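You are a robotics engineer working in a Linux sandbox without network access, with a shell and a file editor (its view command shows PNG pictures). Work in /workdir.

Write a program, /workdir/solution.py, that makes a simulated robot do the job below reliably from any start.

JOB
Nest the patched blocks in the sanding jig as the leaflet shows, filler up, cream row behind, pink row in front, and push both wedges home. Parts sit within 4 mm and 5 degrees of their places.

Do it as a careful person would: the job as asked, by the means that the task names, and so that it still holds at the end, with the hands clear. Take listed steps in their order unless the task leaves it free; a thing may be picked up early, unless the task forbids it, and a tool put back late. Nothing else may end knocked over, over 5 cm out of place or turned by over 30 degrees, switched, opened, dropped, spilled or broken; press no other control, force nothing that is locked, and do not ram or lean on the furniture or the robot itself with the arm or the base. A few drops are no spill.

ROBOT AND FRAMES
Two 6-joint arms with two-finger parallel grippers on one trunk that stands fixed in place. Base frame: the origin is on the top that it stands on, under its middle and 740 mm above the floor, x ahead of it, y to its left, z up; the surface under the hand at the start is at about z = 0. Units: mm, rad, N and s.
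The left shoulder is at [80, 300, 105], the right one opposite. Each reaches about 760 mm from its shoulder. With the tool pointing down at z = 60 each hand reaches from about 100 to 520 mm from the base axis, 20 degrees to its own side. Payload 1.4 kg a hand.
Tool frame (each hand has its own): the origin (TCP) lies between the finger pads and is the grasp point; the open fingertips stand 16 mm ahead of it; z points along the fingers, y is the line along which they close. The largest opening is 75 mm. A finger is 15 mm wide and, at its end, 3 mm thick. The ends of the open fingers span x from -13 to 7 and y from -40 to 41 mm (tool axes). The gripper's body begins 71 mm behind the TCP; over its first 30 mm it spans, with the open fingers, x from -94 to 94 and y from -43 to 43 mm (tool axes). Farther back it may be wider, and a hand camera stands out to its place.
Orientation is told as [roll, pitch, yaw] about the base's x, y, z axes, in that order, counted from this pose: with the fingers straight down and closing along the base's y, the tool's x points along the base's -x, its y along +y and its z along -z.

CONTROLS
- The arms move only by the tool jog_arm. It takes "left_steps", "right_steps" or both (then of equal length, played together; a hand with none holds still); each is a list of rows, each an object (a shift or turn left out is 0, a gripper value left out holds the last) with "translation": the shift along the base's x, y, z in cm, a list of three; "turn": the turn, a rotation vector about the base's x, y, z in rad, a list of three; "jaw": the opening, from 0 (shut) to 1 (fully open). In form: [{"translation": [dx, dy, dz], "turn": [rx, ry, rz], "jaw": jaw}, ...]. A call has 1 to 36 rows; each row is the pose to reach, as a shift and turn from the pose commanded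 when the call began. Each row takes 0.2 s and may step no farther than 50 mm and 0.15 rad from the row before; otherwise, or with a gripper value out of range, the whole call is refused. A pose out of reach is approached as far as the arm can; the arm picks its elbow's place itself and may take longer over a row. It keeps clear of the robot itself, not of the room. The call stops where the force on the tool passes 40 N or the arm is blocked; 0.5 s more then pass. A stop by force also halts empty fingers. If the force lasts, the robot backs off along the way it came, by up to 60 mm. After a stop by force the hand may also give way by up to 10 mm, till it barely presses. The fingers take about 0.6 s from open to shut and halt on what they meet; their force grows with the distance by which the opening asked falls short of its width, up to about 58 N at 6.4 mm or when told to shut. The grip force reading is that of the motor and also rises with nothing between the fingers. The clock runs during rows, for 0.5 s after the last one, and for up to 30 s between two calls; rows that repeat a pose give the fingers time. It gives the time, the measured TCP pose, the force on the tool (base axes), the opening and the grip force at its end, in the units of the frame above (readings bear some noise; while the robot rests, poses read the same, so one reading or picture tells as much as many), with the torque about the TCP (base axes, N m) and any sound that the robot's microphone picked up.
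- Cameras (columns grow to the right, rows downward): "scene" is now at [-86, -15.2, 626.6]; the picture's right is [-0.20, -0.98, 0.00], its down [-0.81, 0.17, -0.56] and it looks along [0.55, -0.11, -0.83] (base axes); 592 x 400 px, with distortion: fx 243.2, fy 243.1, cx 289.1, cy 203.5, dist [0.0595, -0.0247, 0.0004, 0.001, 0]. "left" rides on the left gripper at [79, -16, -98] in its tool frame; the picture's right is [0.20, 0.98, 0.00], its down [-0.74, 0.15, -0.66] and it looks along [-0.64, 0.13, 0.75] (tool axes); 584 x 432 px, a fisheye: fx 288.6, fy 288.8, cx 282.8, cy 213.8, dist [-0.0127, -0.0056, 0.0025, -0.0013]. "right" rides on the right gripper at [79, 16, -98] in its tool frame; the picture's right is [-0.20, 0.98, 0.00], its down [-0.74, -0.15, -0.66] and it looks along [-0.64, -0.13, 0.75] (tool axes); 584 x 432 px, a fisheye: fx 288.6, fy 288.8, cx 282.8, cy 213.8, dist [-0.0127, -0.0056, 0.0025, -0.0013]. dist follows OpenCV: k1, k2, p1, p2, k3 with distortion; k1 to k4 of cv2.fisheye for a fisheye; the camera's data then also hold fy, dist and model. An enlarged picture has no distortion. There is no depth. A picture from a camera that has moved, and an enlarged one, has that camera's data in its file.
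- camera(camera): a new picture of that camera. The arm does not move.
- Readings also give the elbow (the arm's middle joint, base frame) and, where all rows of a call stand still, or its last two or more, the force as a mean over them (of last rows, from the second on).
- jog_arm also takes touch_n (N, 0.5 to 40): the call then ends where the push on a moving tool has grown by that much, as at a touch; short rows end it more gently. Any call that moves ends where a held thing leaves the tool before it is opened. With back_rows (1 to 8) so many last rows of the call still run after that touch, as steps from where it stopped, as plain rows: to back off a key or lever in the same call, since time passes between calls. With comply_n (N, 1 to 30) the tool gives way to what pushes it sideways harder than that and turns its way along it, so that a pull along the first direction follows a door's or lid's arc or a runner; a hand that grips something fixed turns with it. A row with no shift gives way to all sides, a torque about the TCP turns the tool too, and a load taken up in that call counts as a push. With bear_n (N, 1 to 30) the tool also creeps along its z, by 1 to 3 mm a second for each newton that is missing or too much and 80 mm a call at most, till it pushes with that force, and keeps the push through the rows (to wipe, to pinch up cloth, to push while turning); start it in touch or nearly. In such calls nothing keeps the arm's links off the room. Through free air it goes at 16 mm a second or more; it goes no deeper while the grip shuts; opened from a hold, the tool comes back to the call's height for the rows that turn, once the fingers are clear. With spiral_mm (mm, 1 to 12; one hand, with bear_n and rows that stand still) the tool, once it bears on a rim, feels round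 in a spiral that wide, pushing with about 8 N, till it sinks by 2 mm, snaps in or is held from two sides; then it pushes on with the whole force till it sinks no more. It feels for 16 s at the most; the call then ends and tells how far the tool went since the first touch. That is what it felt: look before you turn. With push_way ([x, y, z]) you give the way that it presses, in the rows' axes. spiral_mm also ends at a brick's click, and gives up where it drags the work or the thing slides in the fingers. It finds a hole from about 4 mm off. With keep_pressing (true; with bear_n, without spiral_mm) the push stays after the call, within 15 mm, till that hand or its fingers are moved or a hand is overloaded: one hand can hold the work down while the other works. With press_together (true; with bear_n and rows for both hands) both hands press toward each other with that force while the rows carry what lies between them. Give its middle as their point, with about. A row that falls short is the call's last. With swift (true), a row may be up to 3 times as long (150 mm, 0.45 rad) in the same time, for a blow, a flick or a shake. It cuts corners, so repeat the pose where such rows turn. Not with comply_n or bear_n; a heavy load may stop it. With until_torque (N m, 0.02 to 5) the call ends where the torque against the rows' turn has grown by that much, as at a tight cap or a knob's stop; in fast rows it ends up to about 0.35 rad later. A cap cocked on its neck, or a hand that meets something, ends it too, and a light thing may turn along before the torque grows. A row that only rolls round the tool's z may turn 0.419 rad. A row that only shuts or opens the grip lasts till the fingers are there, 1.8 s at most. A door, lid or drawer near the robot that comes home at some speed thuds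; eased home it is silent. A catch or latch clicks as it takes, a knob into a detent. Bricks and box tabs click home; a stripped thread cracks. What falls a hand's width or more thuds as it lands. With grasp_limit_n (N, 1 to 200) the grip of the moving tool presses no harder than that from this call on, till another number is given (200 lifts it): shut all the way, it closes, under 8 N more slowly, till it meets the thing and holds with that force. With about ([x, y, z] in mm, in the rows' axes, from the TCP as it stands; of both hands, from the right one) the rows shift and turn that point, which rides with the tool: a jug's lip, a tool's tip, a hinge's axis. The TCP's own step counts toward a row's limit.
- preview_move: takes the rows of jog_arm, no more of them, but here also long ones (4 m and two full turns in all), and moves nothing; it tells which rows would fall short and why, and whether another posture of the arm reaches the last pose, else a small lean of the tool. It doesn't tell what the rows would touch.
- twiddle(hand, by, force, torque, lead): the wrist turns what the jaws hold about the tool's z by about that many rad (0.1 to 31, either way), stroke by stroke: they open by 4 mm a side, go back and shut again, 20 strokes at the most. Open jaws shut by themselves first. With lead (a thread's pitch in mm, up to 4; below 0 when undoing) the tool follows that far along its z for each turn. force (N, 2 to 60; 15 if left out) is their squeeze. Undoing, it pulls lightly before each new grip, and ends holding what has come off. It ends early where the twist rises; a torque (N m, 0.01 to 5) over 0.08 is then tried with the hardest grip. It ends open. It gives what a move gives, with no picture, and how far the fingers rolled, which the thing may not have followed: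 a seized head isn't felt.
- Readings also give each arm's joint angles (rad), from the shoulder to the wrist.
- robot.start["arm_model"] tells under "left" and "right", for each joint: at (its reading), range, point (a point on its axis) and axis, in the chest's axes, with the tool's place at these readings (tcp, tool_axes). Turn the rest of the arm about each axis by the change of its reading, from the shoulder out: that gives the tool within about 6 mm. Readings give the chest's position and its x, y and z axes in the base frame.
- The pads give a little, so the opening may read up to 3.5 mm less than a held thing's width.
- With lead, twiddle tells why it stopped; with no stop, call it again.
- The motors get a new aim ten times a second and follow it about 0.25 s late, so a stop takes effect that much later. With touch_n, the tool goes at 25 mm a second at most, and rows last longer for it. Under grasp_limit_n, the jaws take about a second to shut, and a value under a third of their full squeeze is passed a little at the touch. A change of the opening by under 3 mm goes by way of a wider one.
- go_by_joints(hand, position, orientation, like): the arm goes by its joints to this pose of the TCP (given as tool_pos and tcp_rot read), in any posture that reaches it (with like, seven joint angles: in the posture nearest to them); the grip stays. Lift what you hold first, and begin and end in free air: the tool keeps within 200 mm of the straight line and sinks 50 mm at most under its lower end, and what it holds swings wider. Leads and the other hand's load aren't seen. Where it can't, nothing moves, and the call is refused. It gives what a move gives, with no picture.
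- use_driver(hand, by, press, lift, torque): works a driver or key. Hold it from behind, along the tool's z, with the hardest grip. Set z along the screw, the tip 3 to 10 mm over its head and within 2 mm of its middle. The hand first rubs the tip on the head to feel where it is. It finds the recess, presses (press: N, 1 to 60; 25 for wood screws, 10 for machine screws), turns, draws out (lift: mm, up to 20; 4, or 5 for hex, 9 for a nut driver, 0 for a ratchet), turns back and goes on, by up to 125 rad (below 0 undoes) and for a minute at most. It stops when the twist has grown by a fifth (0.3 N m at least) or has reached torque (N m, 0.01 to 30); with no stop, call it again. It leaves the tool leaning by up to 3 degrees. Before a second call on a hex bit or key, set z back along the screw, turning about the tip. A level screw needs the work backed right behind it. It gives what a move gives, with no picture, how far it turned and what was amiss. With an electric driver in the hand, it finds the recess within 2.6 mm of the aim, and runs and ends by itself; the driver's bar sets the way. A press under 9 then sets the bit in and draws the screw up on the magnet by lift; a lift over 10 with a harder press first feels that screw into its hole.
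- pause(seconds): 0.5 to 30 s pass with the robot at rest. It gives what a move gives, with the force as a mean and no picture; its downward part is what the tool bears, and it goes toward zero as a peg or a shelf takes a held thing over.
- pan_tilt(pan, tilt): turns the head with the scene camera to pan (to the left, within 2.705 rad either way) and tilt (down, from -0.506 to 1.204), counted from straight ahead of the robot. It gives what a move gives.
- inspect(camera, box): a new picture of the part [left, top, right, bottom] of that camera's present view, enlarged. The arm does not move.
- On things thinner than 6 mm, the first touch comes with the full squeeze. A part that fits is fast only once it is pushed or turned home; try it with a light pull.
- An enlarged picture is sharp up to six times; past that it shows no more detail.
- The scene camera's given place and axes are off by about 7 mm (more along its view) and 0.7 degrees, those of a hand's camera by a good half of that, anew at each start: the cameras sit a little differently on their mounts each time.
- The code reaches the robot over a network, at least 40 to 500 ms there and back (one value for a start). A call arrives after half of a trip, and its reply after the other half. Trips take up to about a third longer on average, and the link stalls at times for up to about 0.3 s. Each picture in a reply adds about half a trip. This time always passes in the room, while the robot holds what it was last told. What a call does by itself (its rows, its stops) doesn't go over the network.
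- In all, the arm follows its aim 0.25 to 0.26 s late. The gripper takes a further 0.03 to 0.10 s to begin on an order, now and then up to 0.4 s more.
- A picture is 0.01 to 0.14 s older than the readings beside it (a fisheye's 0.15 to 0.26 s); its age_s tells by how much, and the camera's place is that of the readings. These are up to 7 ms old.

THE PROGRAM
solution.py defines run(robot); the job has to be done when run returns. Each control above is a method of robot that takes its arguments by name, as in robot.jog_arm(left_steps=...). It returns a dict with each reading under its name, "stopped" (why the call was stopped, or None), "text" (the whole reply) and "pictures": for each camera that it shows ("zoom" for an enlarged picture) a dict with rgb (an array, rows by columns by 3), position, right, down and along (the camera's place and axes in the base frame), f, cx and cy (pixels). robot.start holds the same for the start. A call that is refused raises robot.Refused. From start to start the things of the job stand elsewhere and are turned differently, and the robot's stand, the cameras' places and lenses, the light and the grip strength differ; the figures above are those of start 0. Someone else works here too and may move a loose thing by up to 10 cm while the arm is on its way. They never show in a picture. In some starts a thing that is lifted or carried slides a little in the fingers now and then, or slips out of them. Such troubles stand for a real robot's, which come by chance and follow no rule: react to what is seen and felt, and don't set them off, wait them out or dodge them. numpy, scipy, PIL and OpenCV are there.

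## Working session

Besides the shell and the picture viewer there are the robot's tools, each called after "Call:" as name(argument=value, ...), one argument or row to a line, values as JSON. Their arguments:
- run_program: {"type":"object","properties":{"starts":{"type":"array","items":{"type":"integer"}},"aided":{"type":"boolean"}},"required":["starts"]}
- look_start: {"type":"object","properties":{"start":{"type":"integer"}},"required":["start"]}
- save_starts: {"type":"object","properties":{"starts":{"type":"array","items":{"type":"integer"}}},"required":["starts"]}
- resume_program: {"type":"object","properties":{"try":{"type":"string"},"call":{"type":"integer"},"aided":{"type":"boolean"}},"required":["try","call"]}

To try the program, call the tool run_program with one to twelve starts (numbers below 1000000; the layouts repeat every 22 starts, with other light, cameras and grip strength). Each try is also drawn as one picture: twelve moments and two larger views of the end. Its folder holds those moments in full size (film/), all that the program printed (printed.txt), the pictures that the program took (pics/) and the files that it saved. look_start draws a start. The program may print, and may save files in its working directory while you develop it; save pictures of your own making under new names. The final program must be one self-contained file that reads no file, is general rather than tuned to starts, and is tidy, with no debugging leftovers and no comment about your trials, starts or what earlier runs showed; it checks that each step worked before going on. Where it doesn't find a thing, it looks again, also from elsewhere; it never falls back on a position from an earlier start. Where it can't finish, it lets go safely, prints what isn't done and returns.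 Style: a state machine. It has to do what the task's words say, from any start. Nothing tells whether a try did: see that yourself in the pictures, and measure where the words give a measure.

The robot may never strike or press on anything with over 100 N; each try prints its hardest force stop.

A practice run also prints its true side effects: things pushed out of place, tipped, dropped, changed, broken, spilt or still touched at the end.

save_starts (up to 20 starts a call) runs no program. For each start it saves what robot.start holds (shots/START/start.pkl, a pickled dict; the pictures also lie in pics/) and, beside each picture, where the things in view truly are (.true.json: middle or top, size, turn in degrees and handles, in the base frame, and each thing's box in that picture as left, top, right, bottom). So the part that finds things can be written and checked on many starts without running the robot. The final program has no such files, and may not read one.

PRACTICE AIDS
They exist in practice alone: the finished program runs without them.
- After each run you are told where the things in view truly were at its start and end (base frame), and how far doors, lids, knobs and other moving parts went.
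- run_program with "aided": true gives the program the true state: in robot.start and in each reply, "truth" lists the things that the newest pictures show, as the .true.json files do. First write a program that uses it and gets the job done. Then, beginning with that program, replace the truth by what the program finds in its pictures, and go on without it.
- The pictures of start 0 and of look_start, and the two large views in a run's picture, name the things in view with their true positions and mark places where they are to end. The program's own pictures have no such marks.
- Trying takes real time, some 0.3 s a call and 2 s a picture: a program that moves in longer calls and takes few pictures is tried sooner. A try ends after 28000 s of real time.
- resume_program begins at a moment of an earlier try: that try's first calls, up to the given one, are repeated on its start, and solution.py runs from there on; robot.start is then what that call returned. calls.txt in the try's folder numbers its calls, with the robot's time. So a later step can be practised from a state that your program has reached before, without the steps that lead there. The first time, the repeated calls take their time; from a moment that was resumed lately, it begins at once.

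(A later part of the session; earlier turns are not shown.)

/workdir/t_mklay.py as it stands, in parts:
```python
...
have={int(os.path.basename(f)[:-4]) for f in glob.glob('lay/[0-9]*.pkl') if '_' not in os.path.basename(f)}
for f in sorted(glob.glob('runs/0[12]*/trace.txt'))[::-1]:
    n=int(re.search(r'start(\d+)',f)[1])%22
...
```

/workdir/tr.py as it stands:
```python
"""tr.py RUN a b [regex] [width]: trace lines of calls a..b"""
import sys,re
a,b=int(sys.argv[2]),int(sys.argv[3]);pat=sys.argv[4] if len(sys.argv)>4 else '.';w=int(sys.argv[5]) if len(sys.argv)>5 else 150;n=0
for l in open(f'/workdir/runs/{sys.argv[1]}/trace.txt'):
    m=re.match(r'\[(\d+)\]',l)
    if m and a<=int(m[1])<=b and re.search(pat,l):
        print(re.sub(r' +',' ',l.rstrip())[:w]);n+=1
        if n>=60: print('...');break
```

```bash
cd /workdir; diff -r src old/src_023 -x __pycache__; cat build.py; cat src/head.txt; cat src/a_geom.py
```

```text
diff -r -x __pycache__ src/g_plan.py old/src_023/g_plan.py
9d8
< SIDESTEPS = sorted(lattice(np.arange(-40, 41, 10), np.arange(-40, 41, 10), [0, 30]), key=np.linalg.norm)
304,314d302
< 
<     def sidestep(self, arm):
<         """For a lifted hand that has no way on from where it is, the leg to the nearest pose that has one."""
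<         obstacles, here = self.obstacles(arm), arm.tool
< 
<         def has_way(tool, margin):
<             return is_clear(arm, [tool], arm.opening, obstacles, margin, arm.held) and route(
<                 arm, tool, parked_tool(arm.side), arm.opening, obstacles, arm.held, margin=margin)
< 
<         tools = () if has_way(here, 0) else (shift(*step) @ here for step in SIDESTEPS)
<         return next(([tool] for tool in tools if has_way(tool, 5)), None)
diff -r -x __pycache__ src/h_job.py old/src_023/h_job.py
362,363d361
<             if leg := self.planner.sidestep(arm):
<                 arm.move([leg], pace=0.4)
"""python3 build.py dev|final [last module] -> solution.py"""
import sys,glob,re,os
def build(mode,extra=None):
    files=sorted(f for f in glob.glob('/workdir/src/[a-y]_*.py'))+([f'/workdir/src/{extra}.py'] if extra else [])
    out=[]
    for f in files:
        t=open(f).read();t=re.sub(r'^from [a-z]_\w+ import \*\n+','',t,flags=re.M)
        if mode=='final': t=re.sub(r'^.*#dev\n','',t,flags=re.M)
        out.append(t.strip('\n'))
    text='\n\n\n'.join(out)+'\n'
    if mode=='final': return (open('/workdir/src/head.txt').read() if os.path.exists('/workdir/src/head.txt') else '')+text
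    return open('/workdir/devhead.py').read()+text+'\n_main = run\ndef run(robot): _dev_run(robot, _main)\n'
if __name__=='__main__':
    t=build(*sys.argv[1:]);compile(t,'solution.py','exec');open('/workdir/solution.py','w').write(t);print(len(t.splitlines()),'lines')
"""Nests the patched blocks in the sanding jig and pushes both wedges home.

The leaflet's order is kept: middle bar, cream row, pink row, front bar, wedges. Things are found by fitting the
edges of their known shapes to the pictures. The same fits show where the soft arms really are and how a part sits
in the fingers. The state machine, Job, stands at the end of the file:

    calibrate > survey > train > search > choose > ... > choose > review > report

    to lay a part in the jig        approach > grasp > carry > seat > adjust > release > (press) > verify
    to move or right a loose part   approach > grasp > carry > set_down > release > verify, or ... > tip_over
    to draw a part within reach     slide > follow
    to push a bar or a wedge home   push > (unjam) > (inspect)
    after a step that failed        recover > (shed) > survey; in the end let_go > report
"""

import re
from contextlib import suppress
from copy import copy
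from functools import cache, cached_property
from itertools import product

import cv2
import numpy as np
from scipy.optimize import linear_sum_assignment
from scipy.spatial import ConvexHull
from scipy.spatial.transform import Rotation

DEG = np.pi / 180


# ---------------------------------------------------------------- poses (4 x 4, mm)

def shift(x=0.0, y=0.0, z=0.0):
    pose = np.eye(4)
    pose[:3, 3] = x, y, z
    return pose


def turn(x=0.0, y=0.0, z=0.0):
    """The turn by the rotation vector (x, y, z)."""
    pose = np.eye(4)
    pose[:3, :3] = cv2.Rodrigues(np.array([x, y, z], float))[0]
    return pose


def planar(x, y, yaw, z=0.0):
    return shift(x, y, z) @ turn(z=yaw)


def inverse(pose):
    back = np.eye(4)
    back[:3, :3] = pose[:3, :3].T
    back[:3, 3] = -pose[:3, :3].T @ pose[:3, 3]
    return back


def apply(pose, points):
    return np.asarray(points, float) @ pose[:3, :3].T + pose[:3, 3]


def swept(poses, points):
    """The points at each of many poses, all in one list."""
    poses = np.asarray(poses)
    return (points @ poses[:, :3, :3].transpose(0, 2, 1) + poses[:, None, :3, 3]).reshape(-1, 3)


def nudged(pose, step):
    """The pose shifted by step[:3] and turned about its own origin by step[3:] (outer axes)."""
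    new = turn(*step[3:]) @ pose
    new[:3, 3] = pose[:3, 3] + step[:3]
    return new


def step_between(old, new):
    """The step that nudges old to new."""
    rotvec = Rotation.from_matrix(new[:3, :3] @ old[:3, :3].T).as_rotvec()
    return np.r_[new[:3, 3] - old[:3, 3], rotvec]


def apart(a, b):
    """The distance and the angle between two poses."""
    step = step_between(a, b)
    return np.linalg.norm(step[:3]), np.linalg.norm(step[3:])


def lever(offset):
    """Takes a body's step at one point to its step at a point that far off."""
    matrix = np.eye(6)
    matrix[:3, 3:] = np.cross(np.eye(3), offset).T
    return matrix


def line(a, b, pitch):
    """Poses from a (left out) to b, at most pitch mm apart; a turn counts at 300 mm a radian."""
    step = step_between(a, b)
    count = int(max(np.linalg.norm(step[:3]), 300 * np.linalg.norm(step[3:])) / pitch) + 1
    return [nudged(a, step * (k + 1) / count) for k in range(count)]


def raised(pose, height):
    return shift(z=height) @ pose


def yaw_of(pose):
    return np.arctan2(pose[1, 0], pose[0, 0])


def levelled(pose, z):
    return planar(pose[0, 3], pose[1, 3], yaw_of(pose), z)


def at_most(vector, length):
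    return vector * min(1.0, length / max(np.linalg.norm(vector), 1e-9))


def spread(mm_xy, mm_z, deg_tilt, deg_yaw):
    """A covariance of pose steps."""
    return np.diag(np.square([mm_xy, mm_xy, mm_z, deg_tilt * DEG, deg_tilt * DEG, deg_yaw * DEG]) + 1e-12)


def draws(covariance, count):
    """Trial steps that cover a covariance, the first of them being none."""
    unit = np.random.default_rng(0).normal(size=(count, 6))
    unit[0] = 0
    return unit @ np.linalg.cholesky(covariance).T


def lattice(*axes):
    """All combinations of the values on the axes, one to a row."""
    return np.stack(np.meshgrid(*axes, indexing="ij"), -1).reshape(-1, len(axes)).astype(float)


# ---------------------------------------------------------------- shapes

def box(x0, x1, y0, y1):
    return [(x0, y0), (x1, y0), (x1, y1), (x0, y1)]


def prism(outline, z0, z1):
    return np.array([[(x, y, z) for x, y in outline] for z in (z0, z1)], float)


class Shape:
    """Convex solids, each a lower and an upper ring of corners, with samples along their edges.

    Plain solids have no samples. Ovals (pose, long radius, short radius) are marks on the faces.
    """

    def __init__(self, solids, plain=(), ovals=(), pitch=2.5, upright=None):
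        self.solids, self.ovals, self.pitch = list(solids) + list(plain), ovals, pitch
        self.upright, self.is_upright = upright or self, upright is None
        self.faces = [np.unique(ConvexHull(s.reshape(-1, 3)).equations.round(6), axis=0)
                      for s in self.solids]
        self.corners = np.concatenate([s.reshape(-1, 3) for s in self.solids])
        self.low, self.high = self.corners.min(0), self.corners.max(0)
        self.height = self.high[2]
        self.radius = np.linalg.norm(self.corners, axis=1).max()
        rows = []
        for k, solid in enumerate(solids):
            own = np.concatenate(list(self._edges(solid, pitch)))
            for faces in self.faces[:k] + self.faces[k + 1:len(solids)]:
                own = own[(own[:, :3] @ faces[:, :3].T + faces[:, 3]).max(1) > 0.7]
            rows.append(own)
        self.rim = np.concatenate(rows)[:, :3]
        for pose, a, b in ovals:
            t = np.linspace(0, 2 * np.pi, int(2 * (a + b)), endpoint=False)[:, None]
            c, s, (x, y, z, middle) = np.cos(t), np.sin(t), pose[:3].T
            rows.append(np.hstack([middle + a * c * x + b * s * y, b * c * y - a * s * x,
                                   np.tile(np.r_[z, z, 0.6], (len(t), 1))]))
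        rows = np.concatenate(rows)
        self.points = rows[:, :3]
        self.tangents = rows[:, 3:6] / np.linalg.norm(rows[:, 3:6], axis=1, keepdims=True)
        self.sides = rows[:, 6:12].reshape(-1, 2, 3)
        self.weights = rows[:, 12]

    @staticmethod
    def _edges(solid, pitch):
        low, high = solid
        count, middle = len(low), solid.mean((0, 1))

        def normal(a, b, on_face):
            n = np.cross(a, b)
            return n / np.linalg.norm(n) * np.sign(n @ (on_face - middle))

        walls = [normal(high[(i + 1) % count] - low[i], high[i] - low[(i + 1) % count],
                        solid[:, [i, (i + 1) % count]].mean((0, 1))) for i in range(count)]
        foot, top = (normal(r[2] - r[0], r[3] - r[1], r.mean(0)) for r in solid)
        for i in range(count):
            j = (i + 1) % count
            for a, b, n1, n2 in ((high[i], high[j], top, walls[i]), (low[i], high[i], walls[i - 1], walls[i]),
                                 (low[i], low[j], foot, walls[i])):
                weight = (1.0, 0.7, 0.3)[sum(end[2] < solid[..., 2].min() + 0.5 for end in (a, b))]
                n = max(1, int(np.linalg.norm(b - a) / pitch))
                at = a + (b - a) * ((np.arange(n) + 0.5) / n)[:, None]
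                yield np.hstack([at, np.tile(np.r_[b - a, n1, n2, weight], (n, 1))])

    @cached_property
    def skin(self):
        """Points all over the solids' faces."""
        points = []
        for low, high in self.solids:
            lengths = np.linalg.norm([low[1] - low[0], low[3] - low[0], high[0] - low[0]], axis=1)
            shares = lattice(*[np.linspace(0, 1, int(length / max(self.pitch, 6)) + 2) for length in lengths])
            a, b, c = shares[(shares % 1 == 0).any(1)].T[..., None]
            ring = (1 - c[:, None]) * low + c[:, None] * high
            near, far = (1 - a) * ring[:, 0] + a * ring[:, 1], (1 - a) * ring[:, 3] + a * ring[:, 2]
            points.append((1 - b) * near + b * far)
        return np.concatenate(points)

    @cached_property
    def foot(self):
        """Some points along the outline, a little above what the shape stands on."""
        return self.rim[self.rim[:, 2] < self.low[2] + 0.5][::3] + [0, 0, 4]

    @cached_property
    def inside(self):
        """Points that fill the shape's section at half its height."""
        points = lattice(*[np.arange(self.low[k] + 1, self.high[k], 3) for k in (0, 1)], [self.height / 2])
        return points[self.gap(points) < 0]

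    def gap(self, points):
        """A lower bound of each point's distance from the shape; below 0 inside it."""
        return np.min([(points @ f[:, :3].T + f[:, 3]).max(-1) for f in self.faces], axis=0)

    def hides(self, eye, points):
        """Which points lie behind the shape as seen from the eye (all in the shape's frame)."""
        hidden = np.zeros(len(points), bool)
        for faces in self.faces:
            start = faces[:, :3] @ eye + faces[:, 3] + 0.2
            drop = start - (points @ faces[:, :3].T + faces[:, 3] + 0.2)
            cross = start / np.where(np.abs(drop) < 1e-9, 1e-9, drop)
            enter = np.where(drop > -1e-9, cross, 0).max(1)
            leave = np.where(drop <= -1e-9, cross, 1).min(1)
            hidden |= np.maximum(enter, 0) < np.minimum(leave, 1)
        return hidden


class Thing:
    def __init__(self, kind, shape, pose, redness=0.0):
        self.kind, self.shape, self.pose, self.redness = kind, shape, pose, redness

    def at(self, pose):
        return Thing(self.kind, self.shape, pose, self.redness)

    def skin(self):
        return apply(self.pose, self.shape.skin)

    def gap(self, points):
        return self.shape.gap(apply(inverse(self.pose), points))

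    def least_gap(self, points, limit):
        """The least distance of the points from the thing, if it is under the limit."""
        local = apply(inverse(self.pose), points)
        near = local[((local > self.shape.low - limit) & (local < self.shape.high + limit)).all(1)]
        return min(limit, self.shape.gap(near).min()) if len(near) else limit


def clearance(points, things, limit):
    """The least distance of the points from all the things, up to the limit."""
    points = points[np.argsort(points[:, 2])]
    low, high, least = points.min(0) - limit, points.max(0) + limit, limit
    for thing in things:
        corners = apply(thing.pose, thing.shape.corners)
        if (corners.max(0) > low).all() and (corners.min(0) < high).all():
            below = np.searchsorted(points[:, 2], corners[:, 2].max() + limit)
            least = min(least, thing.least_gap(points[:below], limit))
    return least
```

```bash
cd /workdir; for r in runs/02[23]_start*; do grep -H TROUBLE $r/trace.txt | grep -v "no part in sight\|no spot" | sed 's/runs\///; s/\/trace.txt//' | cut -c1-130; done
```

```text
022_start126:[636] TROUBLE the wedge is not where it was
022_start126:[652] TROUBLE the wedge is not where it was
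022_start24:[139] TROUBLE the left arm was stopped: stopped in row 8 (left hand): the held thing left the tool; the commanded pose
022_start27:[144] TROUBLE the right arm was stopped: stopped in row 8 (right hand): the held thing left the tool; the commanded po
022_start43:[312] TROUBLE the left arm was stopped: stopped in row 18 (left hand): the held thing left the tool; the commanded pos
022_start47:[391] TROUBLE the bar is not where it was
022_start52:[93] TROUBLE the hand doesn't get over the cream block
022_start57:[147] TROUBLE the left arm doesn't reach
022_start81:[49] TROUBLE the pink block is not where it was
022_start82:[144] TROUBLE the wedge is not where it was
022_start82:[159] TROUBLE the wedge is not where it was
022_start82:[295] TROUBLE the pink block didn't follow the fingers
022_start85:[476] TROUBLE the right arm doesn't reach
023_start103:[140] TROUBLE the left arm was stopped: stopped in row 9 (left hand): the held thing left the tool; the commanded pos
023_start103:[172] TROUBLE the left arm was stopped: stopped in row 9 (left hand): the held thing left the tool; the commanded pos
023_start103:[216] TROUBLE the wedge didn't follow the fingers
023_start103:[334] TROUBLE the left arm was stopped: stopped in row 9 (left hand): the held thing left the tool; the commanded pos
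023_start103:[348] TROUBLE the bar is not where it was
023_start107:[454] TROUBLE the right arm doesn't reach
023_start125:[182] TROUBLE the wedge didn't follow the fingers
023_start125:[360] TROUBLE the right arm has no free way
023_start148:[170] TROUBLE the pink block is not where it was
023_start148:[299] TROUBLE the pink block didn't follow the fingers
023_start44:[37] TROUBLE the right arm was stopped: stopped in row 9 (right hand): the held thing left the tool; the commanded pos
023_start44:[104] TROUBLE the cream block is not where it was
023_start44:[202] TROUBLE the right arm was stopped: stopped in row 8 (right hand): the held thing left the tool; the commanded po
023_start44:[370] TROUBLE the right arm was stopped: stopped in row 24 (right hand): the held thing left the tool; the commanded p
```

```bash
cd /workdir; python3 tr.py 023_start103 325 362 "PLAN|TROUBLE|bar|locate" 170; echo; python3 tr.py 022_start47 372 405 "PLAN|TROUBLE|bar|locate|PUSH" 170; echo;  python3 tr.py 022_start126 625 668 "PLAN|TROUBLE|wedge|locate|PUSH" 170
```

```text
[327] track bar [-270.71 -36.4 93.58] [0.02 0.01 0. ] 1.00 465.95
[327] track bar [-374.56 -16.31 77.96] [ 0.02 -0. 0. ] 0.99 198.10
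[327] PLAN middle bar approach left bar [-270.71 -36.4 93.58] [-47.5 -0. -90. ] 36 [ -0.3 269.65 24.63 1.15 -0. 0.17] [ -0.45 489.22 42.63 -1.9 0. 0.17]
[329] locate left 0.98 453.86 [ 0.31 -0.13 1.04 -0.07 -0.13 0.14] exp [0.97 0.95 0.65] left [0.27 0.44 0.14 0.13 0.04 0.04]
[329] track bar [-270.54 -36.39 93.54] [ 0.13 -0.11 -0.04] 1.00 71.00
[334] TROUBLE the left arm was stopped: stopped in row 9 (left hand): the held thing left the tool; the commanded pose is now the measured one
[345] track bar [-374.56 -16.31 77.96] [-0. -0. -0.] 1.00 198.10
[345] part bar [-272.95 -36.87 93.67] 0.00 0.99 465.93
[345] PLAN middle bar approach left bar [-272.95 -36.87 93.67] [-47.5 -0. 90. ] 36 [ -0.31 266.53 24.76 -1.98 0. 0.26] [ -0.45 488.88 42.76 -1.9 0. 0.26]
[348] locate left 0.95 711.42 [-0.24 1.4 0.9 -0.04 0.11 0.22] exp [0.99 0.99 0.69] left [0.33 0.2 0.16 0.04 0.07 0.04]
[348] track bar [-259.92 -33.81 93.71] [11.38 -7.04 0.04] 0.50 138.00
[348] TROUBLE the bar is not where it was
[361] track bar [-374.57 -16.33 77.96] [-0.02 -0. 0. ] 1.00 198.10
[361] part bar [-226.24 41.56 93.66] 0.00 1.00 623.83
[361] PLAN middle bar approach left bar [-374.57 -16.33 77.96] [-47.5 -0. -90. ] 36 [ 0.03 198.14 24.63 0.54 -0. 0.17] [ -0.45 489.22 42.63 -1.9 0. 0.17]

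[373] PUSHED 3.69 [ 0.45 3.69 0.07 -3.36 0.17 0.92]
[375] locate left 0.92 1491.86 [ 0.44 0.53 -0.4 -0.12 -0.08 0.06] exp [0.92 0.92 0.61] left [0.17 0.25 0.25 0.04 0.08 0.04]
[375] track bar [-51.61 0.3 89.86] [-1.65 0.1 -0.14] 0.84 97.00
[375] track bar [-102.36 0.82 89.86] [ 0.02 -0.39 0. ] 0.97 218.12
[375] PLAN None approach left wedge [ 44.59 271.8 -132.18] [-280. -70. 150.] 54 [ -0.01 431.84 26.45 0.85 0. -0.09] [ -1.24 307.26 26.45 0.72 -0. -0.09]
[377] locate left 0.97 95.23 [-0.3 0.56 -0.08 -0. -0.03 0.02] exp [0.94 0.93 0.63] left [0.56 0.59 0.76 0.26 0.24 0.15]
[384] locate left 0.82 682.81 [ 0.35 -0.04 0.28 -0.03 -0.04 0.03] exp [0.94 0.96 0.64] left [0.73 0.94 0.73 0.12 0.11 0.15]
[384] track bar [-100.54 7.14 97.17] [1.8 6.32 7.31] 0.60 67.14
[389] locate left 0.83 614.53 [-0.24 -0.06 -0.02 0.07 0.01 -0.02] exp [0.94 0.96 0.64] left [0.81 0.94 0.74 0.13 0.11 0.15]
[389] track bar [-113.38 -0.99 87.14] [-11.02 -1.84 -2.73] 0.82 55.65
[389] PLAN front bar push left bar [-113.38 -0.99 87.14] [ -0.7 371.47 41.45 -0.87 -0. -0.09] [ -0.67 384.87 41.45 -0.89 -0. -0.09] [-113.38 -0.99 87.14]
[391] locate left 0.85 1278.50 [-0.66 -0.37 0.68 0.16 0.07 -0.06] exp [0.92 0.92 0.61] left [0.19 0.22 0.17 0.07 0.04 0.05]
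[391] track bar [-46.38 0.18 89.77] [ 3.58 -0. -0.22] 0.99 80.93
[391] track bar [-102.43 -4.54 89.68] [10.96 -3.52 2.55] 0.99 92.40
[391] TROUBLE the bar is not where it was
[400] track bar [-46.04 -0.3 89.88] [ 0.34 -0.48 0.11] 0.99 90.83
[400] part bar [-102.13 -0.24 89.83] 18.00 0.95 248.81
[400] PLAN right wedge approach right wedge [-280.67 -69.04 150.27] [-140. -145. -90.] 54 [ 1.26 325.1 30. -1.78 -0. 0. ] [ 0.55 325.57 48. 1.03 0. 0. ]
[402] locate right 0.88 991.21 [ 0.57 -0.15 0.33 -0.06 0.03 -0.07] exp [1.04 1.07 0.67] left [0.6 0.85 0.71 0.1 0.1 0.14]
[402] track bar [-102.85 0.31 89.9 ] [-0.72 0.55 0.08] 0.86 88.62

[626] locate right 0.92 1221.27 [-0.83 0.45 0.41 -0.02 -0.03 0.05] exp [0.95 0.93 0.65] left [0.12 0.17 0.17 0.05 0.05 0.05]
[626] track wedge [-141.54 21.84 -89.37] [-1.84 -1.66 0.71] 0.99 107.54
[626] PLAN left wedge push left wedge [-141.54 21.84 -89.37] [ -0.48 371.96 41.45 -0.31 -0. -0.09] [ -0.29 403.07 41.45 -0.5 -0. -0.09] [-141.54 21.84 -89.37]
[630] locate left 0.95 1307.15 [ 0.29 0.18 -0.23 0.03 -0.01 -0.12] exp [0.91 0.91 0.61] left [0.2 0.23 0.29 0.06 0.07 0.04]
[630] track wedge [-141.21 22.27 -89.52] [ 0.54 0.08 -0.15] 0.99 129.20
[632] PUSHED 5.70 [ 3.86 4.2 1.43 -2.63 1.61 0.53]
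[634] locate left 0.97 1445.28 [ 0.52 0.67 -0.26 -0.04 0.11 0.01] exp [0.91 0.91 0.61] left [0.26 0.21 0.25 0.05 0.07 0.05]
[634] track wedge [-130.87 97.39 -90.13] [ 1.78 1.6 -0.13] 0.99 124.78
[634] PLAN None Side left wedge [ 49.5 -5.2 -62.13] [ -0.4 565.71 28.02 -1.69 0.35 -0. ] [ -0.58 558.48 28.02 -1.51 0.35 -0. ] [ 71.77 -102.69 -62.13]
[636] locate left 0.94 1133.24 [ 0.95 2.57 0.39 -0.06 -0.16 0.27] exp [0.92 0.92 0.61] left [0.16 0.21 0.17 0.09 0.06 0.03]
[636] track wedge [ 50.12 -5.1 -62.13] [ 0.52 -0.37 0. ] 0.93 25.30
[636] TROUBLE the wedge is not where it was
[649] track wedge [-130.75 97.37 -89.94] [ 0.08 -0.09 0.19] 0.99 273.79
[649] part wedge [ 49.51 -5.17 -62.16] 0.00 0.98 134.71
[649] PLAN None Side left wedge [ 49.51 -5.17 -62.16] [ -0.4 565.77 28.02 -1.69 0.35 -0. ] [ -0.58 558.48 28.02 -1.51 0.35 -0. ] [ 71.73 -102.67 -62.16]
[652] locate left 0.92 1164.86 [-0.03 0.13 0.13 -0.04 -0. -0.03] exp [0.92 0.92 0.61] left [0.14 0.21 0.16 0.09 0.06 0.03]
[652] track wedge [ 50.03 -4.7 -62.14] [ 0.7 -0.04 0.02] 0.97 27.30
[652] TROUBLE the wedge is not where it was
[665] track wedge [-130.78 97.38 -89.89] [-0.02 0.03 0.05] 0.99 273.80
[665] part wedge [ 49.53 -5.19 -62.18] 0.00 0.98 134.71
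[665] PLAN None Edge left wedge [ 49.53 -5.19 -62.18] [ -0.48 571.93 29.99 1.53 -0.52 -0. ] [ -0.53 563.37 29.99 1.58 -0.52 -0. ] [ 48.58 -30.17 -62.18]
[668] locate left 0.94 834.52 [ 0.5 -0.43 0.11 -0.07 0.07 0.08] exp [0.92 0.92 0.62] left [0.37 0.21 0.27 0.09 0.13 0.07]
[668] track wedge [ 50.03 -5.05 -62.26] [ 0.46 -0.26 -0.08] 0.92 103.51
```

```bash
cd /workdir; cat src/b_model.py src/c_view.py
```

```text
from a_geom import *


# ---------------------------------------------------------------- the parts and the jig

FOOT = 1.0      # lower edges are eased, so they show this much above what they stand on
BOARD = 18.0    # top of the jig's board
FENCE = 32.0    # top of its fence, rails, teeth and cleats
FILLER = planar(-13, -7, 20 * DEG, 31)      # the patch on a block's top

BLOCK = Shape([prism([(-41.9, -17.9), (41.9, -17.9), (7, 17.9), (-7, 17.9)], FOOT, 31)],
              ovals=[(shift(10.5, 3, 31), 3.9, 3.9), (FILLER, 6.5, 4.5)])
BAR = Shape([prism(box(-171, 171, -10, 10), FOOT, 20)], pitch=3)
WEDGE = Shape([prism([(-50, 19), (-50, 7), (34, -7), (34, 19)], FOOT, 24), prism(box(34, 50, -19, 19), FOOT, 24)])
SHAPES = {"cream": BLOCK, "pink": BLOCK, "bar": BAR, "wedge": WEDGE}
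NAMES = {"cream": "cream block", "pink": "pink block", "bar": "bar", "wedge": "wedge"}
COUNTS = {"cream": 6, "pink": 6, "bar": 2, "wedge": 2}


def overturned(shape, x, yaws, roll_over):
    """The shape on each of its sides and on its top, with the origin under the point x along it.

    A quarter turn about its own x axis brings each of these nearer to upright.
    """
    for axes in [turn(x=-np.pi / 2) @ turn(z=yaw * DEG) for yaw in yaws] + [roll_over]:
        pose = axes @ shift(-x, 0, -(FOOT + shape.height) / 2)
        pose = raised(pose, -apply(pose, shape.corners)[:, 2].min())
        yield Shape([apply(pose, solid) for solid in shape.solids], upright=shape,
                    ovals=[(pose @ mark, a, b) for mark, a, b in shape.ovals])


OVERTURNED = {BLOCK: list(overturned(BLOCK, 0, (180, 45.73, -45.73, 0), turn(y=np.pi))),
              WEDGE: list(overturned(WEDGE, 42, (0, 197.2), turn(x=np.pi)))}


def jig_shape():
    """The origin lies on the table under the middle of the fence's face; x is back, y is left."""
    outlines = [box(0, 20, -190, 190), box(-107, 0, 172, 190), box(-107, 0, -190, -172)]
    for a, b in ((-2.3, -34), (-58.2, -90.1)):
        outlines += [[(a, 172), (a, 165), (b, 134.2), (b, 172)], [(a, -172), (a, -134.2), (b, -165.1), (b, -172)]]
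    for left, right in ((125, 65), (-45, -105)):
        outlines.append([(-158.2, left), (-127.5, left), (-137.5, right), (-158.2, right)])
    screws = [(10.3, y) for y in (-160, 0, 160)] + [(-148, y) for y in (112, 78, -58, -92)]
    return Shape([prism(outline, BOARD + FOOT, FENCE) for outline in outlines],
                 plain=[prism(box(-185, 24, -199, 199), 0, BOARD)],
                 ovals=[(shift(x, y, FENCE), 4, 4) for x, y in screws], pitch=3)


def leaflet_shape():
    """The origin lies in the middle of the card's foot."""
    def slab(depth):
        return np.array([prism(box(0, depth, -210, 210), 0, 0)[0], prism(box(135, 137, -210, 210), 265, 265)[0]])

    return Shape([slab(2)], plain=[slab(195)], pitch=8)


JIG, LEAFLET = jig_shape(), leaflet_shape()


class Place:
    """Where a part belongs in the jig's frame, where the hand lets go of it, and the way it is then pushed.

    The fingers hold the part aside of its middle, toward the jig's left, to stay off its neighbour.
    """

    def __init__(self, name, kind, x, y, yaw, offset=(0, 0), push=None, aside=0.0):
        self.name, self.kind, self.pose = name, kind, planar(x, y, yaw * DEG, BOARD)
        self.release, self.push, self.aside = shift(*offset) @ self.pose, push, aside * np.sign(yaw)


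def row_of(kind, x, order):
    """The blocks are laid from both ends and a little outward, which leaves the last one more room."""
    joints = [k + 1 if k < order[-1] else k - 6 if k > order[-1] else 0 for k in range(6)]
    return [Place(f"{kind} block {k + 1} from the left", kind, x, 124.25 - 49.7 * k, -90 if k % 2 else 90,
                  (0, 0.4 * joints[k]), aside=-3.5 * np.sign(joints[k]) * (abs(joints[k]) > 1)) for k in order]


MIDDLE_BAR = Place("middle bar", "bar", -46, 0, 90, (-1.5, 0))
FRONT_BAR = Place("front bar", "bar", -102, 0, 90, (-11, 0), push=(1, 0))
CREAM_ROW, PINK_ROW = row_of("cream", -18, (0, 1, 5, 4, 3, 2)), row_of("pink", -74, (5, 4, 0, 1, 2, 3))
WEDGES = [Place(f"{name} wedge", "wedge", -131, y, -90, (-9, -70), push=(0, 1))
          for name, y in (("left", 95), ("right", -75))]
PLACES = [MIDDLE_BAR] + CREAM_ROW + PINK_ROW + [FRONT_BAR] + WEDGES


# ---------------------------------------------------------------- the robot

SIDES = {"left": 1, "right": -1}
UPPER_ARM, FOREARM, CRANK, WRIST = 264.0, np.hypot(245, 60), np.arctan2(60, 245), 74.0
TCP_FROM_WRIST = np.array([44.0, 0.0, 166.25])
JOINT_LOW = np.array([-2.583, -1.536, 0.035, -1.536, 0.035, -2.059])
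JOINT_HIGH = np.array([3.019, 2.059, 3.054, 1.536, 3.107, 2.059])
DOWN = np.diag([-1.0, 1.0, -1.0, 1.0])
TIP = 16.0      # the fingertips stand this far ahead of the TCP
WIDEST = 75.0


def arm_base(side):
    return np.array([60.0, 300.0 * side, 0.0])


def arm_frames(side, q):
    """The frames after each of the six joints."""
    waist = shift(*arm_base(side)) @ turn(z=-side * q[0])
    shoulder = waist @ shift(20, 0, 105) @ turn(y=q[1])
    elbow = shoulder @ shift(z=UPPER_ARM) @ turn(y=q[2])
    pitch = elbow @ shift(-60, 0, 245) @ turn(y=q[3] - np.pi)
    yaw = pitch @ shift(z=-WRIST) @ turn(x=side * (q[4] - np.pi / 2))
    return waist, shoulder, elbow, pitch, yaw, yaw @ turn(z=side * q[5])


def joints_for(side, tools):
    """The joint angles for one or many tool poses; not a number where the arm is too short."""
    tools = np.asarray(tools)
    axes = tools[..., :3, :3] @ DOWN[:3, :3]
    wrist = tools[..., :3, 3] - tools[..., :3, :3] @ TCP_FROM_WRIST - arm_base(side)
    bearing = np.arctan2(wrist[..., 1], wrist[..., 0])
    c, s = np.cos(bearing)[..., None], np.sin(bearing)[..., None]
    ahead, across = c * axes[..., 0, :] + s * axes[..., 1, :], c * axes[..., 1, :] - s * axes[..., 0, :]
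    pitch = np.arctan2(ahead[..., 2], axes[..., 2, 2])
    out = np.hypot(wrist[..., 0], wrist[..., 1]) - 20 + WRIST * np.sin(pitch)
    up = wrist[..., 2] - 105 + WRIST * np.cos(pitch)
    cosine = (out ** 2 + up ** 2 - UPPER_ARM ** 2 - FOREARM ** 2) / (2 * UPPER_ARM * FOREARM)
    bend = np.arccos(np.where(np.abs(cosine) <= 1, cosine, np.nan))
    lift = np.arctan2(out, up) - np.arctan2(FOREARM * np.sin(bend), UPPER_ARM + FOREARM * np.cos(bend))
    return np.stack([-side * bearing, lift, bend + CRANK, pitch + np.pi - lift - bend - CRANK,
                     np.pi / 2 - side * np.arcsin(np.clip(across[..., 2], -1, 1)),
                     side * np.arctan2(across[..., 0], across[..., 1])], -1)


def room_in(q):
    """How far (rad) the joints stay from their limits and the elbow from straight; -1 out of reach."""
    bend = q[..., 2] - CRANK
    room = np.minimum(np.minimum(q - JOINT_LOW, JOINT_HIGH - q).min(-1), np.maximum(bend / 2 - 0.1, bend / 6))
    return np.nan_to_num(room, nan=-1.0)


def polar(side, tool):
    """A tool pose as bearing, radius and height from the arm's base, twist, and two parts of lean."""
    x, y, z = tool[:3, 3] - arm_base(side)
    axes = turn(z=-np.arctan2(y, x)) @ tool @ DOWN
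    twist = np.arctan2(axes[1, 0] - axes[0, 1], axes[0, 0] + axes[1, 1])
    return np.r_[np.arctan2(y, x), np.hypot(x, y), z, twist, step_between(np.eye(4), turn(z=-twist) @ axes)[3:5]]


def from_polar(side, places):
    """The tool poses for one or many polar places."""
    bearing, radius, z, twist, *lean = np.asarray(places, float).T
    tools = np.zeros(bearing.shape + (4, 4)) + DOWN
    axes = Rotation.from_rotvec(np.multiply.outer(bearing + twist, [0, 0, 1])) * Rotation.from_rotvec(
        np.transpose([*lean, 0 * z]))
    tools[..., :3, :3] = axes.as_matrix() @ DOWN[:3, :3]
    tools[..., :3, 3] = arm_base(side) + np.transpose([radius * np.cos(bearing), radius * np.sin(bearing), z])
    return tools


def finger_shape(sign):
    sections = [(5.9, -5.05, 0.1, 2.87, 16), (6, -17.5, 0.07, 5.32, 2.05),
                (6.2, -29.8, 0.9, 7.6, -11.5), (6.4, -54.65, 2.56, 18.96, -39.3)]
    rings = [[(near, sign * outer, z), (near, sign * inner, z), (far, sign * inner, z),
              (0.6 * far + 0.4 * near, sign * outer, z)] for near, far, inner, outer, z in sections]
    carriage = prism(box(-55, 7, sign * 1, sign * 27), -62, -38)
    shape = Shape([np.array([root, end]) for end, root in zip(rings, rings[1:])], plain=[carriage], pitch=2)
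    shape.weights = np.where(shape.points[:, 2] > -36, 1.0, 0.0)
    return shape


def boxes(*bounds):
    return Shape([prism(box(*bound[:4]), *bound[4:]) for bound in bounds], pitch=20)


FINGERS = {sign: finger_shape(sign) for sign in (1, -1)}
PALM = boxes((-94, 12, -43, 43, -101, -60), (-94, 12, -50, 50, -170, -101))
CAMERA_CASE = boxes((10, 98, -43, 43, -130, -71))
LINKS = [boxes((-38, 48, -38, 38, 0, 135)),
         boxes((-33, 33, -36, 36, -30, 190), (-42, 42, -48, 48, 190, 303)),
         boxes((-95, 35, -44, 44, -38, 100), (-95, -25, -40, 40, 100, 275)),
         boxes((-40, 40, -42, 42, -108, 33))]
MAST = boxes((-66, 66, -66, 66, 0, 55), (-55, 62, -58, 58, 55, 600))     # with the room that the arms leave it
STAND = [Thing("mast", MAST, shift(-60))] + [
    Thing("plinth", boxes((-42, 42, -105, 105, 0, 8)), shift(*arm_base(side))) for side in (1, -1)]
TABLE = Thing("table", boxes((-1000, 1200, -1200, 1200, -200, 0)), np.eye(4))
WALL = boxes((325, 600, -1000, 1000, 0, 900))       # in the jig's frame


def fingers_of(tool, opening):
    return [Thing("finger", FINGERS[sign], tool @ shift(y=sign * opening / 2)) for sign in (1, -1)]


def hand_of(tool, opening):
    return fingers_of(tool, opening) + [Thing("palm", PALM, tool), Thing("camera", CAMERA_CASE, tool)]


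def links_of(side, q):
    return [Thing("link", shape, frame) for shape, frame in zip(LINKS, arm_frames(side, q))]
from b_model import *


# ---------------------------------------------------------------- pictures and edge fitting

class View:
    """One picture with its lens, the camera's believed pose and a mask of what is of no use."""

    def __init__(self, picture, pose=None):
        self.rgb = np.ascontiguousarray(picture["rgb"])
        self.focal = np.array([picture["f"], picture.get("fy", picture["f"])], float)
        self.centre = np.array([picture["cx"], picture["cy"]], float)
        self.model, self.dist = picture.get("model"), picture.get("dist")
        self.told = np.eye(4)
        axes = np.array([picture["right"], picture["down"], picture["along"]], float).T
        self.told[:3, :3] = Rotation.from_matrix(axes).as_matrix()
        self.told[:3, 3] = picture["position"]
        self.pose = self.told if pose is None else pose
        self.smooth = cv2.GaussianBlur(self.rgb.astype(np.float32), (0, 0), 0.6)
        self.masked = np.zeros(self.rgb.shape[:2], np.uint8)
        if self.model == "fisheye":
            rim = cv2.morphologyEx((self.rgb.max(2) < 12).astype(np.uint8), cv2.MORPH_OPEN, np.ones((15, 15)))
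            self.masked = cv2.dilate(rim, np.ones((13, 13)))
        self.masked[:2] = self.masked[-2:] = self.masked[:, :2] = self.masked[:, -2:] = 1

    def project(self, points):
        local = (points - self.pose[:3, 3]) @ self.pose[:3, :3]
        k = self.dist
        if self.model == "fisheye":
            r = np.hypot(local[..., 0], local[..., 1]) + 1e-9
            t = np.minimum(np.arctan2(r, local[..., 2]), 1.6)
            s = t * t
            flat = local[..., :2] * (t * (1 + s * (k[0] + s * (k[1] + s * (k[2] + s * k[3])))) / r)[..., None]
        else:
            flat = local[..., :2] / np.maximum(local[..., 2:], 1e-3)
            if self.model == "radial":
                x, y = flat[..., 0], flat[..., 1]
                s = np.minimum(x * x + y * y, 2.6)
                gain = 1 + s * (k[0] + s * (k[1] + s * k[4]))
                flat = np.stack([x * gain + 2 * k[2] * x * y + k[3] * (s + 2 * x * x),
                                 y * gain + 2 * k[3] * x * y + k[2] * (s + 2 * y * y)], -1)
        return np.clip(flat * self.focal + self.centre, -9999, 9999)

    def usable(self, pixels):
        rows, cols = self.masked.shape
        at = np.rint(pixels).astype(int)
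        return self.masked[np.clip(at[..., 1], 0, rows - 1), np.clip(at[..., 0], 0, cols - 1)] == 0

    def colours(self, pixels):
        """The picture's colours at an n x m array of pixels."""
        at = pixels.astype(np.float32)
        return cv2.remap(self.smooth, at[..., 0], at[..., 1], cv2.INTER_LINEAR, borderMode=cv2.BORDER_REPLICATE)

    def cover(self, things):
        """The pixels that the things take up."""
        cover = np.zeros_like(self.masked)
        shares = np.linspace(0, 1, 9)[:, None, None, None]
        for thing in things:
            for solid in thing.shape.solids:
                corners = apply(thing.pose, solid.reshape(-1, 3))
                points = (corners + shares * (corners[:, None] - corners)).reshape(-1, 3)
                points = points[(points - self.pose[:3, 3]) @ self.pose[:3, 2] > 10]
                if len(points):
                    cv2.fillConvexPoly(cover, cv2.convexHull(np.rint(self.project(points)).astype(np.int32)), 1)
        return cover

    def mask_out(self, things, margin=3):
        self.masked |= cv2.dilate(self.cover(things), np.ones((2 * margin + 1,) * 2))

    def without(self, things):
        """The same view with the things masked out."""
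        view = copy(self)
        view.masked = self.masked.copy()
        view.mask_out(things)
        return view

    def shows(self, points, things):
        """Which points are in the picture and not behind one of the things."""
        eye, seen = self.pose[:3, 3], self.usable(self.project(points))
        for thing in things:
            rays, to = points[seen] - eye, thing.pose[:3, 3] - eye
            share = np.clip(rays @ to / (rays * rays).sum(1), 0, 1)
            near = np.flatnonzero(seen)[np.linalg.norm(to - rays * share[:, None], axis=1) < thing.shape.radius]
            if len(near):
                back = inverse(thing.pose)
                seen[near] = ~thing.shape.hides(apply(back, eye), apply(back, points[near]))
        return seen

    def edges(self, things, others=(), outline_only=False):
        """The edge samples of the things that show: points, tangents, weights, whose they are."""
        columns = []
        for k, thing in enumerate(things):
            shape = thing.shape
            sight = apply(inverse(thing.pose), self.pose[:3, 3]) - shape.points
            facing = np.einsum("nij,nj->ni", shape.sides, sight) / np.linalg.norm(sight, axis=1)[:, None]
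            most, least = facing.max(1), facing.min(1)
            keep = (most > 0.12) & (shape.weights > 0) & ((least < 0) | (least > (2 if outline_only else 0.08)))
            columns.append((apply(thing.pose, shape.points[keep]), shape.tangents[keep] @ thing.pose[:3, :3].T,
                            shape.weights[keep], np.full(keep.sum(), k)))
        columns = [np.concatenate(column) for column in zip(*columns)]
        seen = self.shows(columns[0], list(things) + [other for other in others if other not in things])
        return [column[seen] for column in columns]

    def trace(self, points, tangents):
        """Where edge samples lie in the picture, their normals there, and how much each counts."""
        pixels = self.project(points)
        along = self.project(points + 0.2 * tangents) - pixels
        length = np.linalg.norm(along, axis=1) + 1e-9
        return pixels, along[:, ::-1] * [-1, 1] / length[:, None], np.minimum(1, length / 0.15) * self.usable(pixels)

    def contrast(self, pixels, normals, reach, step=0.5):
        """Colour contrast across each edge sample, at offsets of up to reach pixels."""
        offsets = np.arange(-reach - 2 * step, reach + 2.01 * step, step)
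        across = pixels[:, None] + normals[:, None] * offsets[:, None]
        along = normals[:, None, ::-1] * [-1, 1]
        profile = sum(self.colours(across + k * along) for k in (-1.2, 0, 1.2)) / 3
        change = profile[:, 2:] - profile[:, :-2]
        grey = change.mean(2, keepdims=True)
        return offsets[1:-1], np.sqrt(3 * grey[..., 0] ** 2 + 4 * ((change - grey) ** 2).sum(2))

    def find_edges(self, pixels, normals, reach):
        """Offset and strength of the best edge near each sample."""
        offsets, strength = self.contrast(pixels, normals, reach)
        inner = strength[:, 1:-1]
        peak = (inner >= strength[:, :-2]) & (inner > strength[:, 2:])
        merit = peak * np.sqrt(inner) * np.exp(-0.9 * (offsets[1:-1] / reach) ** 2)
        rows, k = np.arange(len(pixels)), merit.argmax(1) + 1
        a, b, c = strength[rows, k - 1], strength[rows, k], strength[rows, k + 1]
        found = offsets[k] + 0.5 * np.clip(0.5 * (a - c) / np.minimum(a - 2 * b + c, -1e-6), -1, 1)
        return found, b * peak.any(1)

    def slopes(self, points, pixels, normals, about):
        """How each sample moves along its normal per step of its body about the given point."""
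        grad = np.stack([((self.project(points + 0.05 * axis) - pixels) * normals).sum(1) / 0.05
                         for axis in np.eye(3)], 1)
        return np.hstack([grad, np.cross(points - about, grad)])

    def support(self, things, others=(), outline_only=False):
        """For each thing, the weight of its edges that the picture bears out and of all that show."""
        points, tangents, weights, whose = self.edges(things, others, outline_only)
        if not len(points):
            return np.zeros((2, len(things)))
        pixels, normals, counts = self.trace(points, tangents)
        found, strength = self.find_edges(pixels, normals, 2.5)
        borne = (np.abs(found) < 1.2) & (strength > 5)
        return np.array([np.bincount(whose, weights * counts * share, len(things)) for share in (borne, 1)])


def agreement(views, things, others=(), outline_only=False):
    """The share of the things' visible edges that the views bear out, and their weight."""
    borne, shown = sum(view.support(things, others, outline_only) for view in views).sum(1)
    return borne / max(shown, 1e-6), shown


EDGE_NOISE = 1.2


def edge_equations(view, points, tangents, weights, about, reach):
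    """Slopes, offsets and weights of the edge samples as they are found in the view."""
    if not len(points):
        return np.zeros((0, 6)), np.zeros(0), np.zeros(0)
    pixels, normals, counts = view.trace(points, tangents)
    found, strength = view.find_edges(pixels, normals, reach)
    return view.slopes(points, pixels, normals, about), found, weights * counts * np.clip((strength - 3) / 12, 0, 1)


def refine(pose, prior, covariance, equations, reaches):
    """Robust fit of a pose to edges. equations(pose, reach, afresh) searches them in each round."""
    stiffness = np.linalg.inv(covariance)
    for k, reach in enumerate(reaches):
        rows = equations(pose, reach, k in (0, len(reaches) - 2))
        slopes, found, weights = (np.concatenate(column) for column in zip(*rows))
        off, step = step_between(prior, pose), np.zeros(6)
        for softness in (0.6, 0.3, 0.2):
            trust = weights / (1 + ((found - slopes @ step) / (softness * reach)) ** 2) ** 2 / EDGE_NOISE ** 2
            normal = slopes.T @ (slopes * trust[:, None]) + stiffness
            step = np.linalg.solve(normal, slopes.T @ (trust * found) - stiffness @ off)
        pose = nudged(pose, step)
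    return pose, np.linalg.inv(normal)


def fit_thing(views, thing, others, covariance, reaches=(5, 3, 2, 2), prior=None):
    """Move the thing to where the views show it. Returns the covariance of its pose."""
    samples = {}

    def equations(pose, reach, afresh):
        thing.pose = pose
        for view in views if afresh else ():
            points, tangents, weights, _ = view.edges([thing], others)
            samples[view] = apply(inverse(pose), points), tangents @ pose[:3, :3], weights
        return [edge_equations(view, apply(pose, points), tangents @ pose[:3, :3].T, weights, pose[:3, 3], reach)
                for view, (points, tangents, weights) in samples.items()]

    thing.pose, left = refine(thing.pose, thing.pose if prior is None else prior, covariance, equations, reaches)
    return left


def fit_camera(views, things, others, covariance, reaches=(5, 3, 2, 2), prior=None, outline_only=False):
    """Move the camera that took all the views to where they fit the things (one list for each view)."""
    samples = {}

    def equations(pose, reach, afresh):
        for view, own in zip(views, things):
            view.pose = pose
            if afresh:
                samples[view] = view.edges(own, others, outline_only)[:3]
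        rows = [edge_equations(view, *samples[view], pose[:3, 3], reach) for view in views]
        return [(-slopes, found, weights) for slopes, found, weights in rows]

    start = views[0].pose
    pose, left = refine(start, start if prior is None else prior, covariance, equations, reaches)
    for view in views:
        view.pose = pose
    return left


def best_steps(view, things, others, about, steps, count=1, blur=1.5, outline_only=False):
    """Of many trial steps of the things about a point, those that lay most edges on contrast."""
    points, tangents, weights, _ = view.edges(things, others, outline_only)
    if len(points) < 5:
        return np.zeros((1, 6))
    some = slice(None, None, 1 + len(points) // 400)
    pixels, normals, counts = view.trace(points[some], tangents[some])
    moves = view.slopes(points[some], pixels, normals, about).astype(np.float32) @ steps.T.astype(np.float32)
    reach = min(70, int(np.abs(moves).max()) + 2)
    offsets, strength = view.contrast(pixels, normals, reach, step=1.0)
    strength = np.sqrt(np.clip(strength - 4, 0, 50)).astype(np.float32)
    strength *= view.usable(pixels[:, None] + normals[:, None] * offsets[:, None])
    strength = cv2.GaussianBlur(strength, (int(blur * 3) * 2 + 1, 1), blur)
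    at = np.clip(np.rint(moves - offsets[0]).astype(np.int32), 0, len(offsets) - 1)
    scores = (weights[some] * counts) @ np.take_along_axis(strength, at, 1)
    chosen = []
    while len(chosen) < count and scores.max() >= 0:
        chosen.append(scores.argmax())
        scores[np.abs(moves - moves[:, chosen[-1:]]).mean(0) < 2 * blur] = -1
    return steps[chosen]
```

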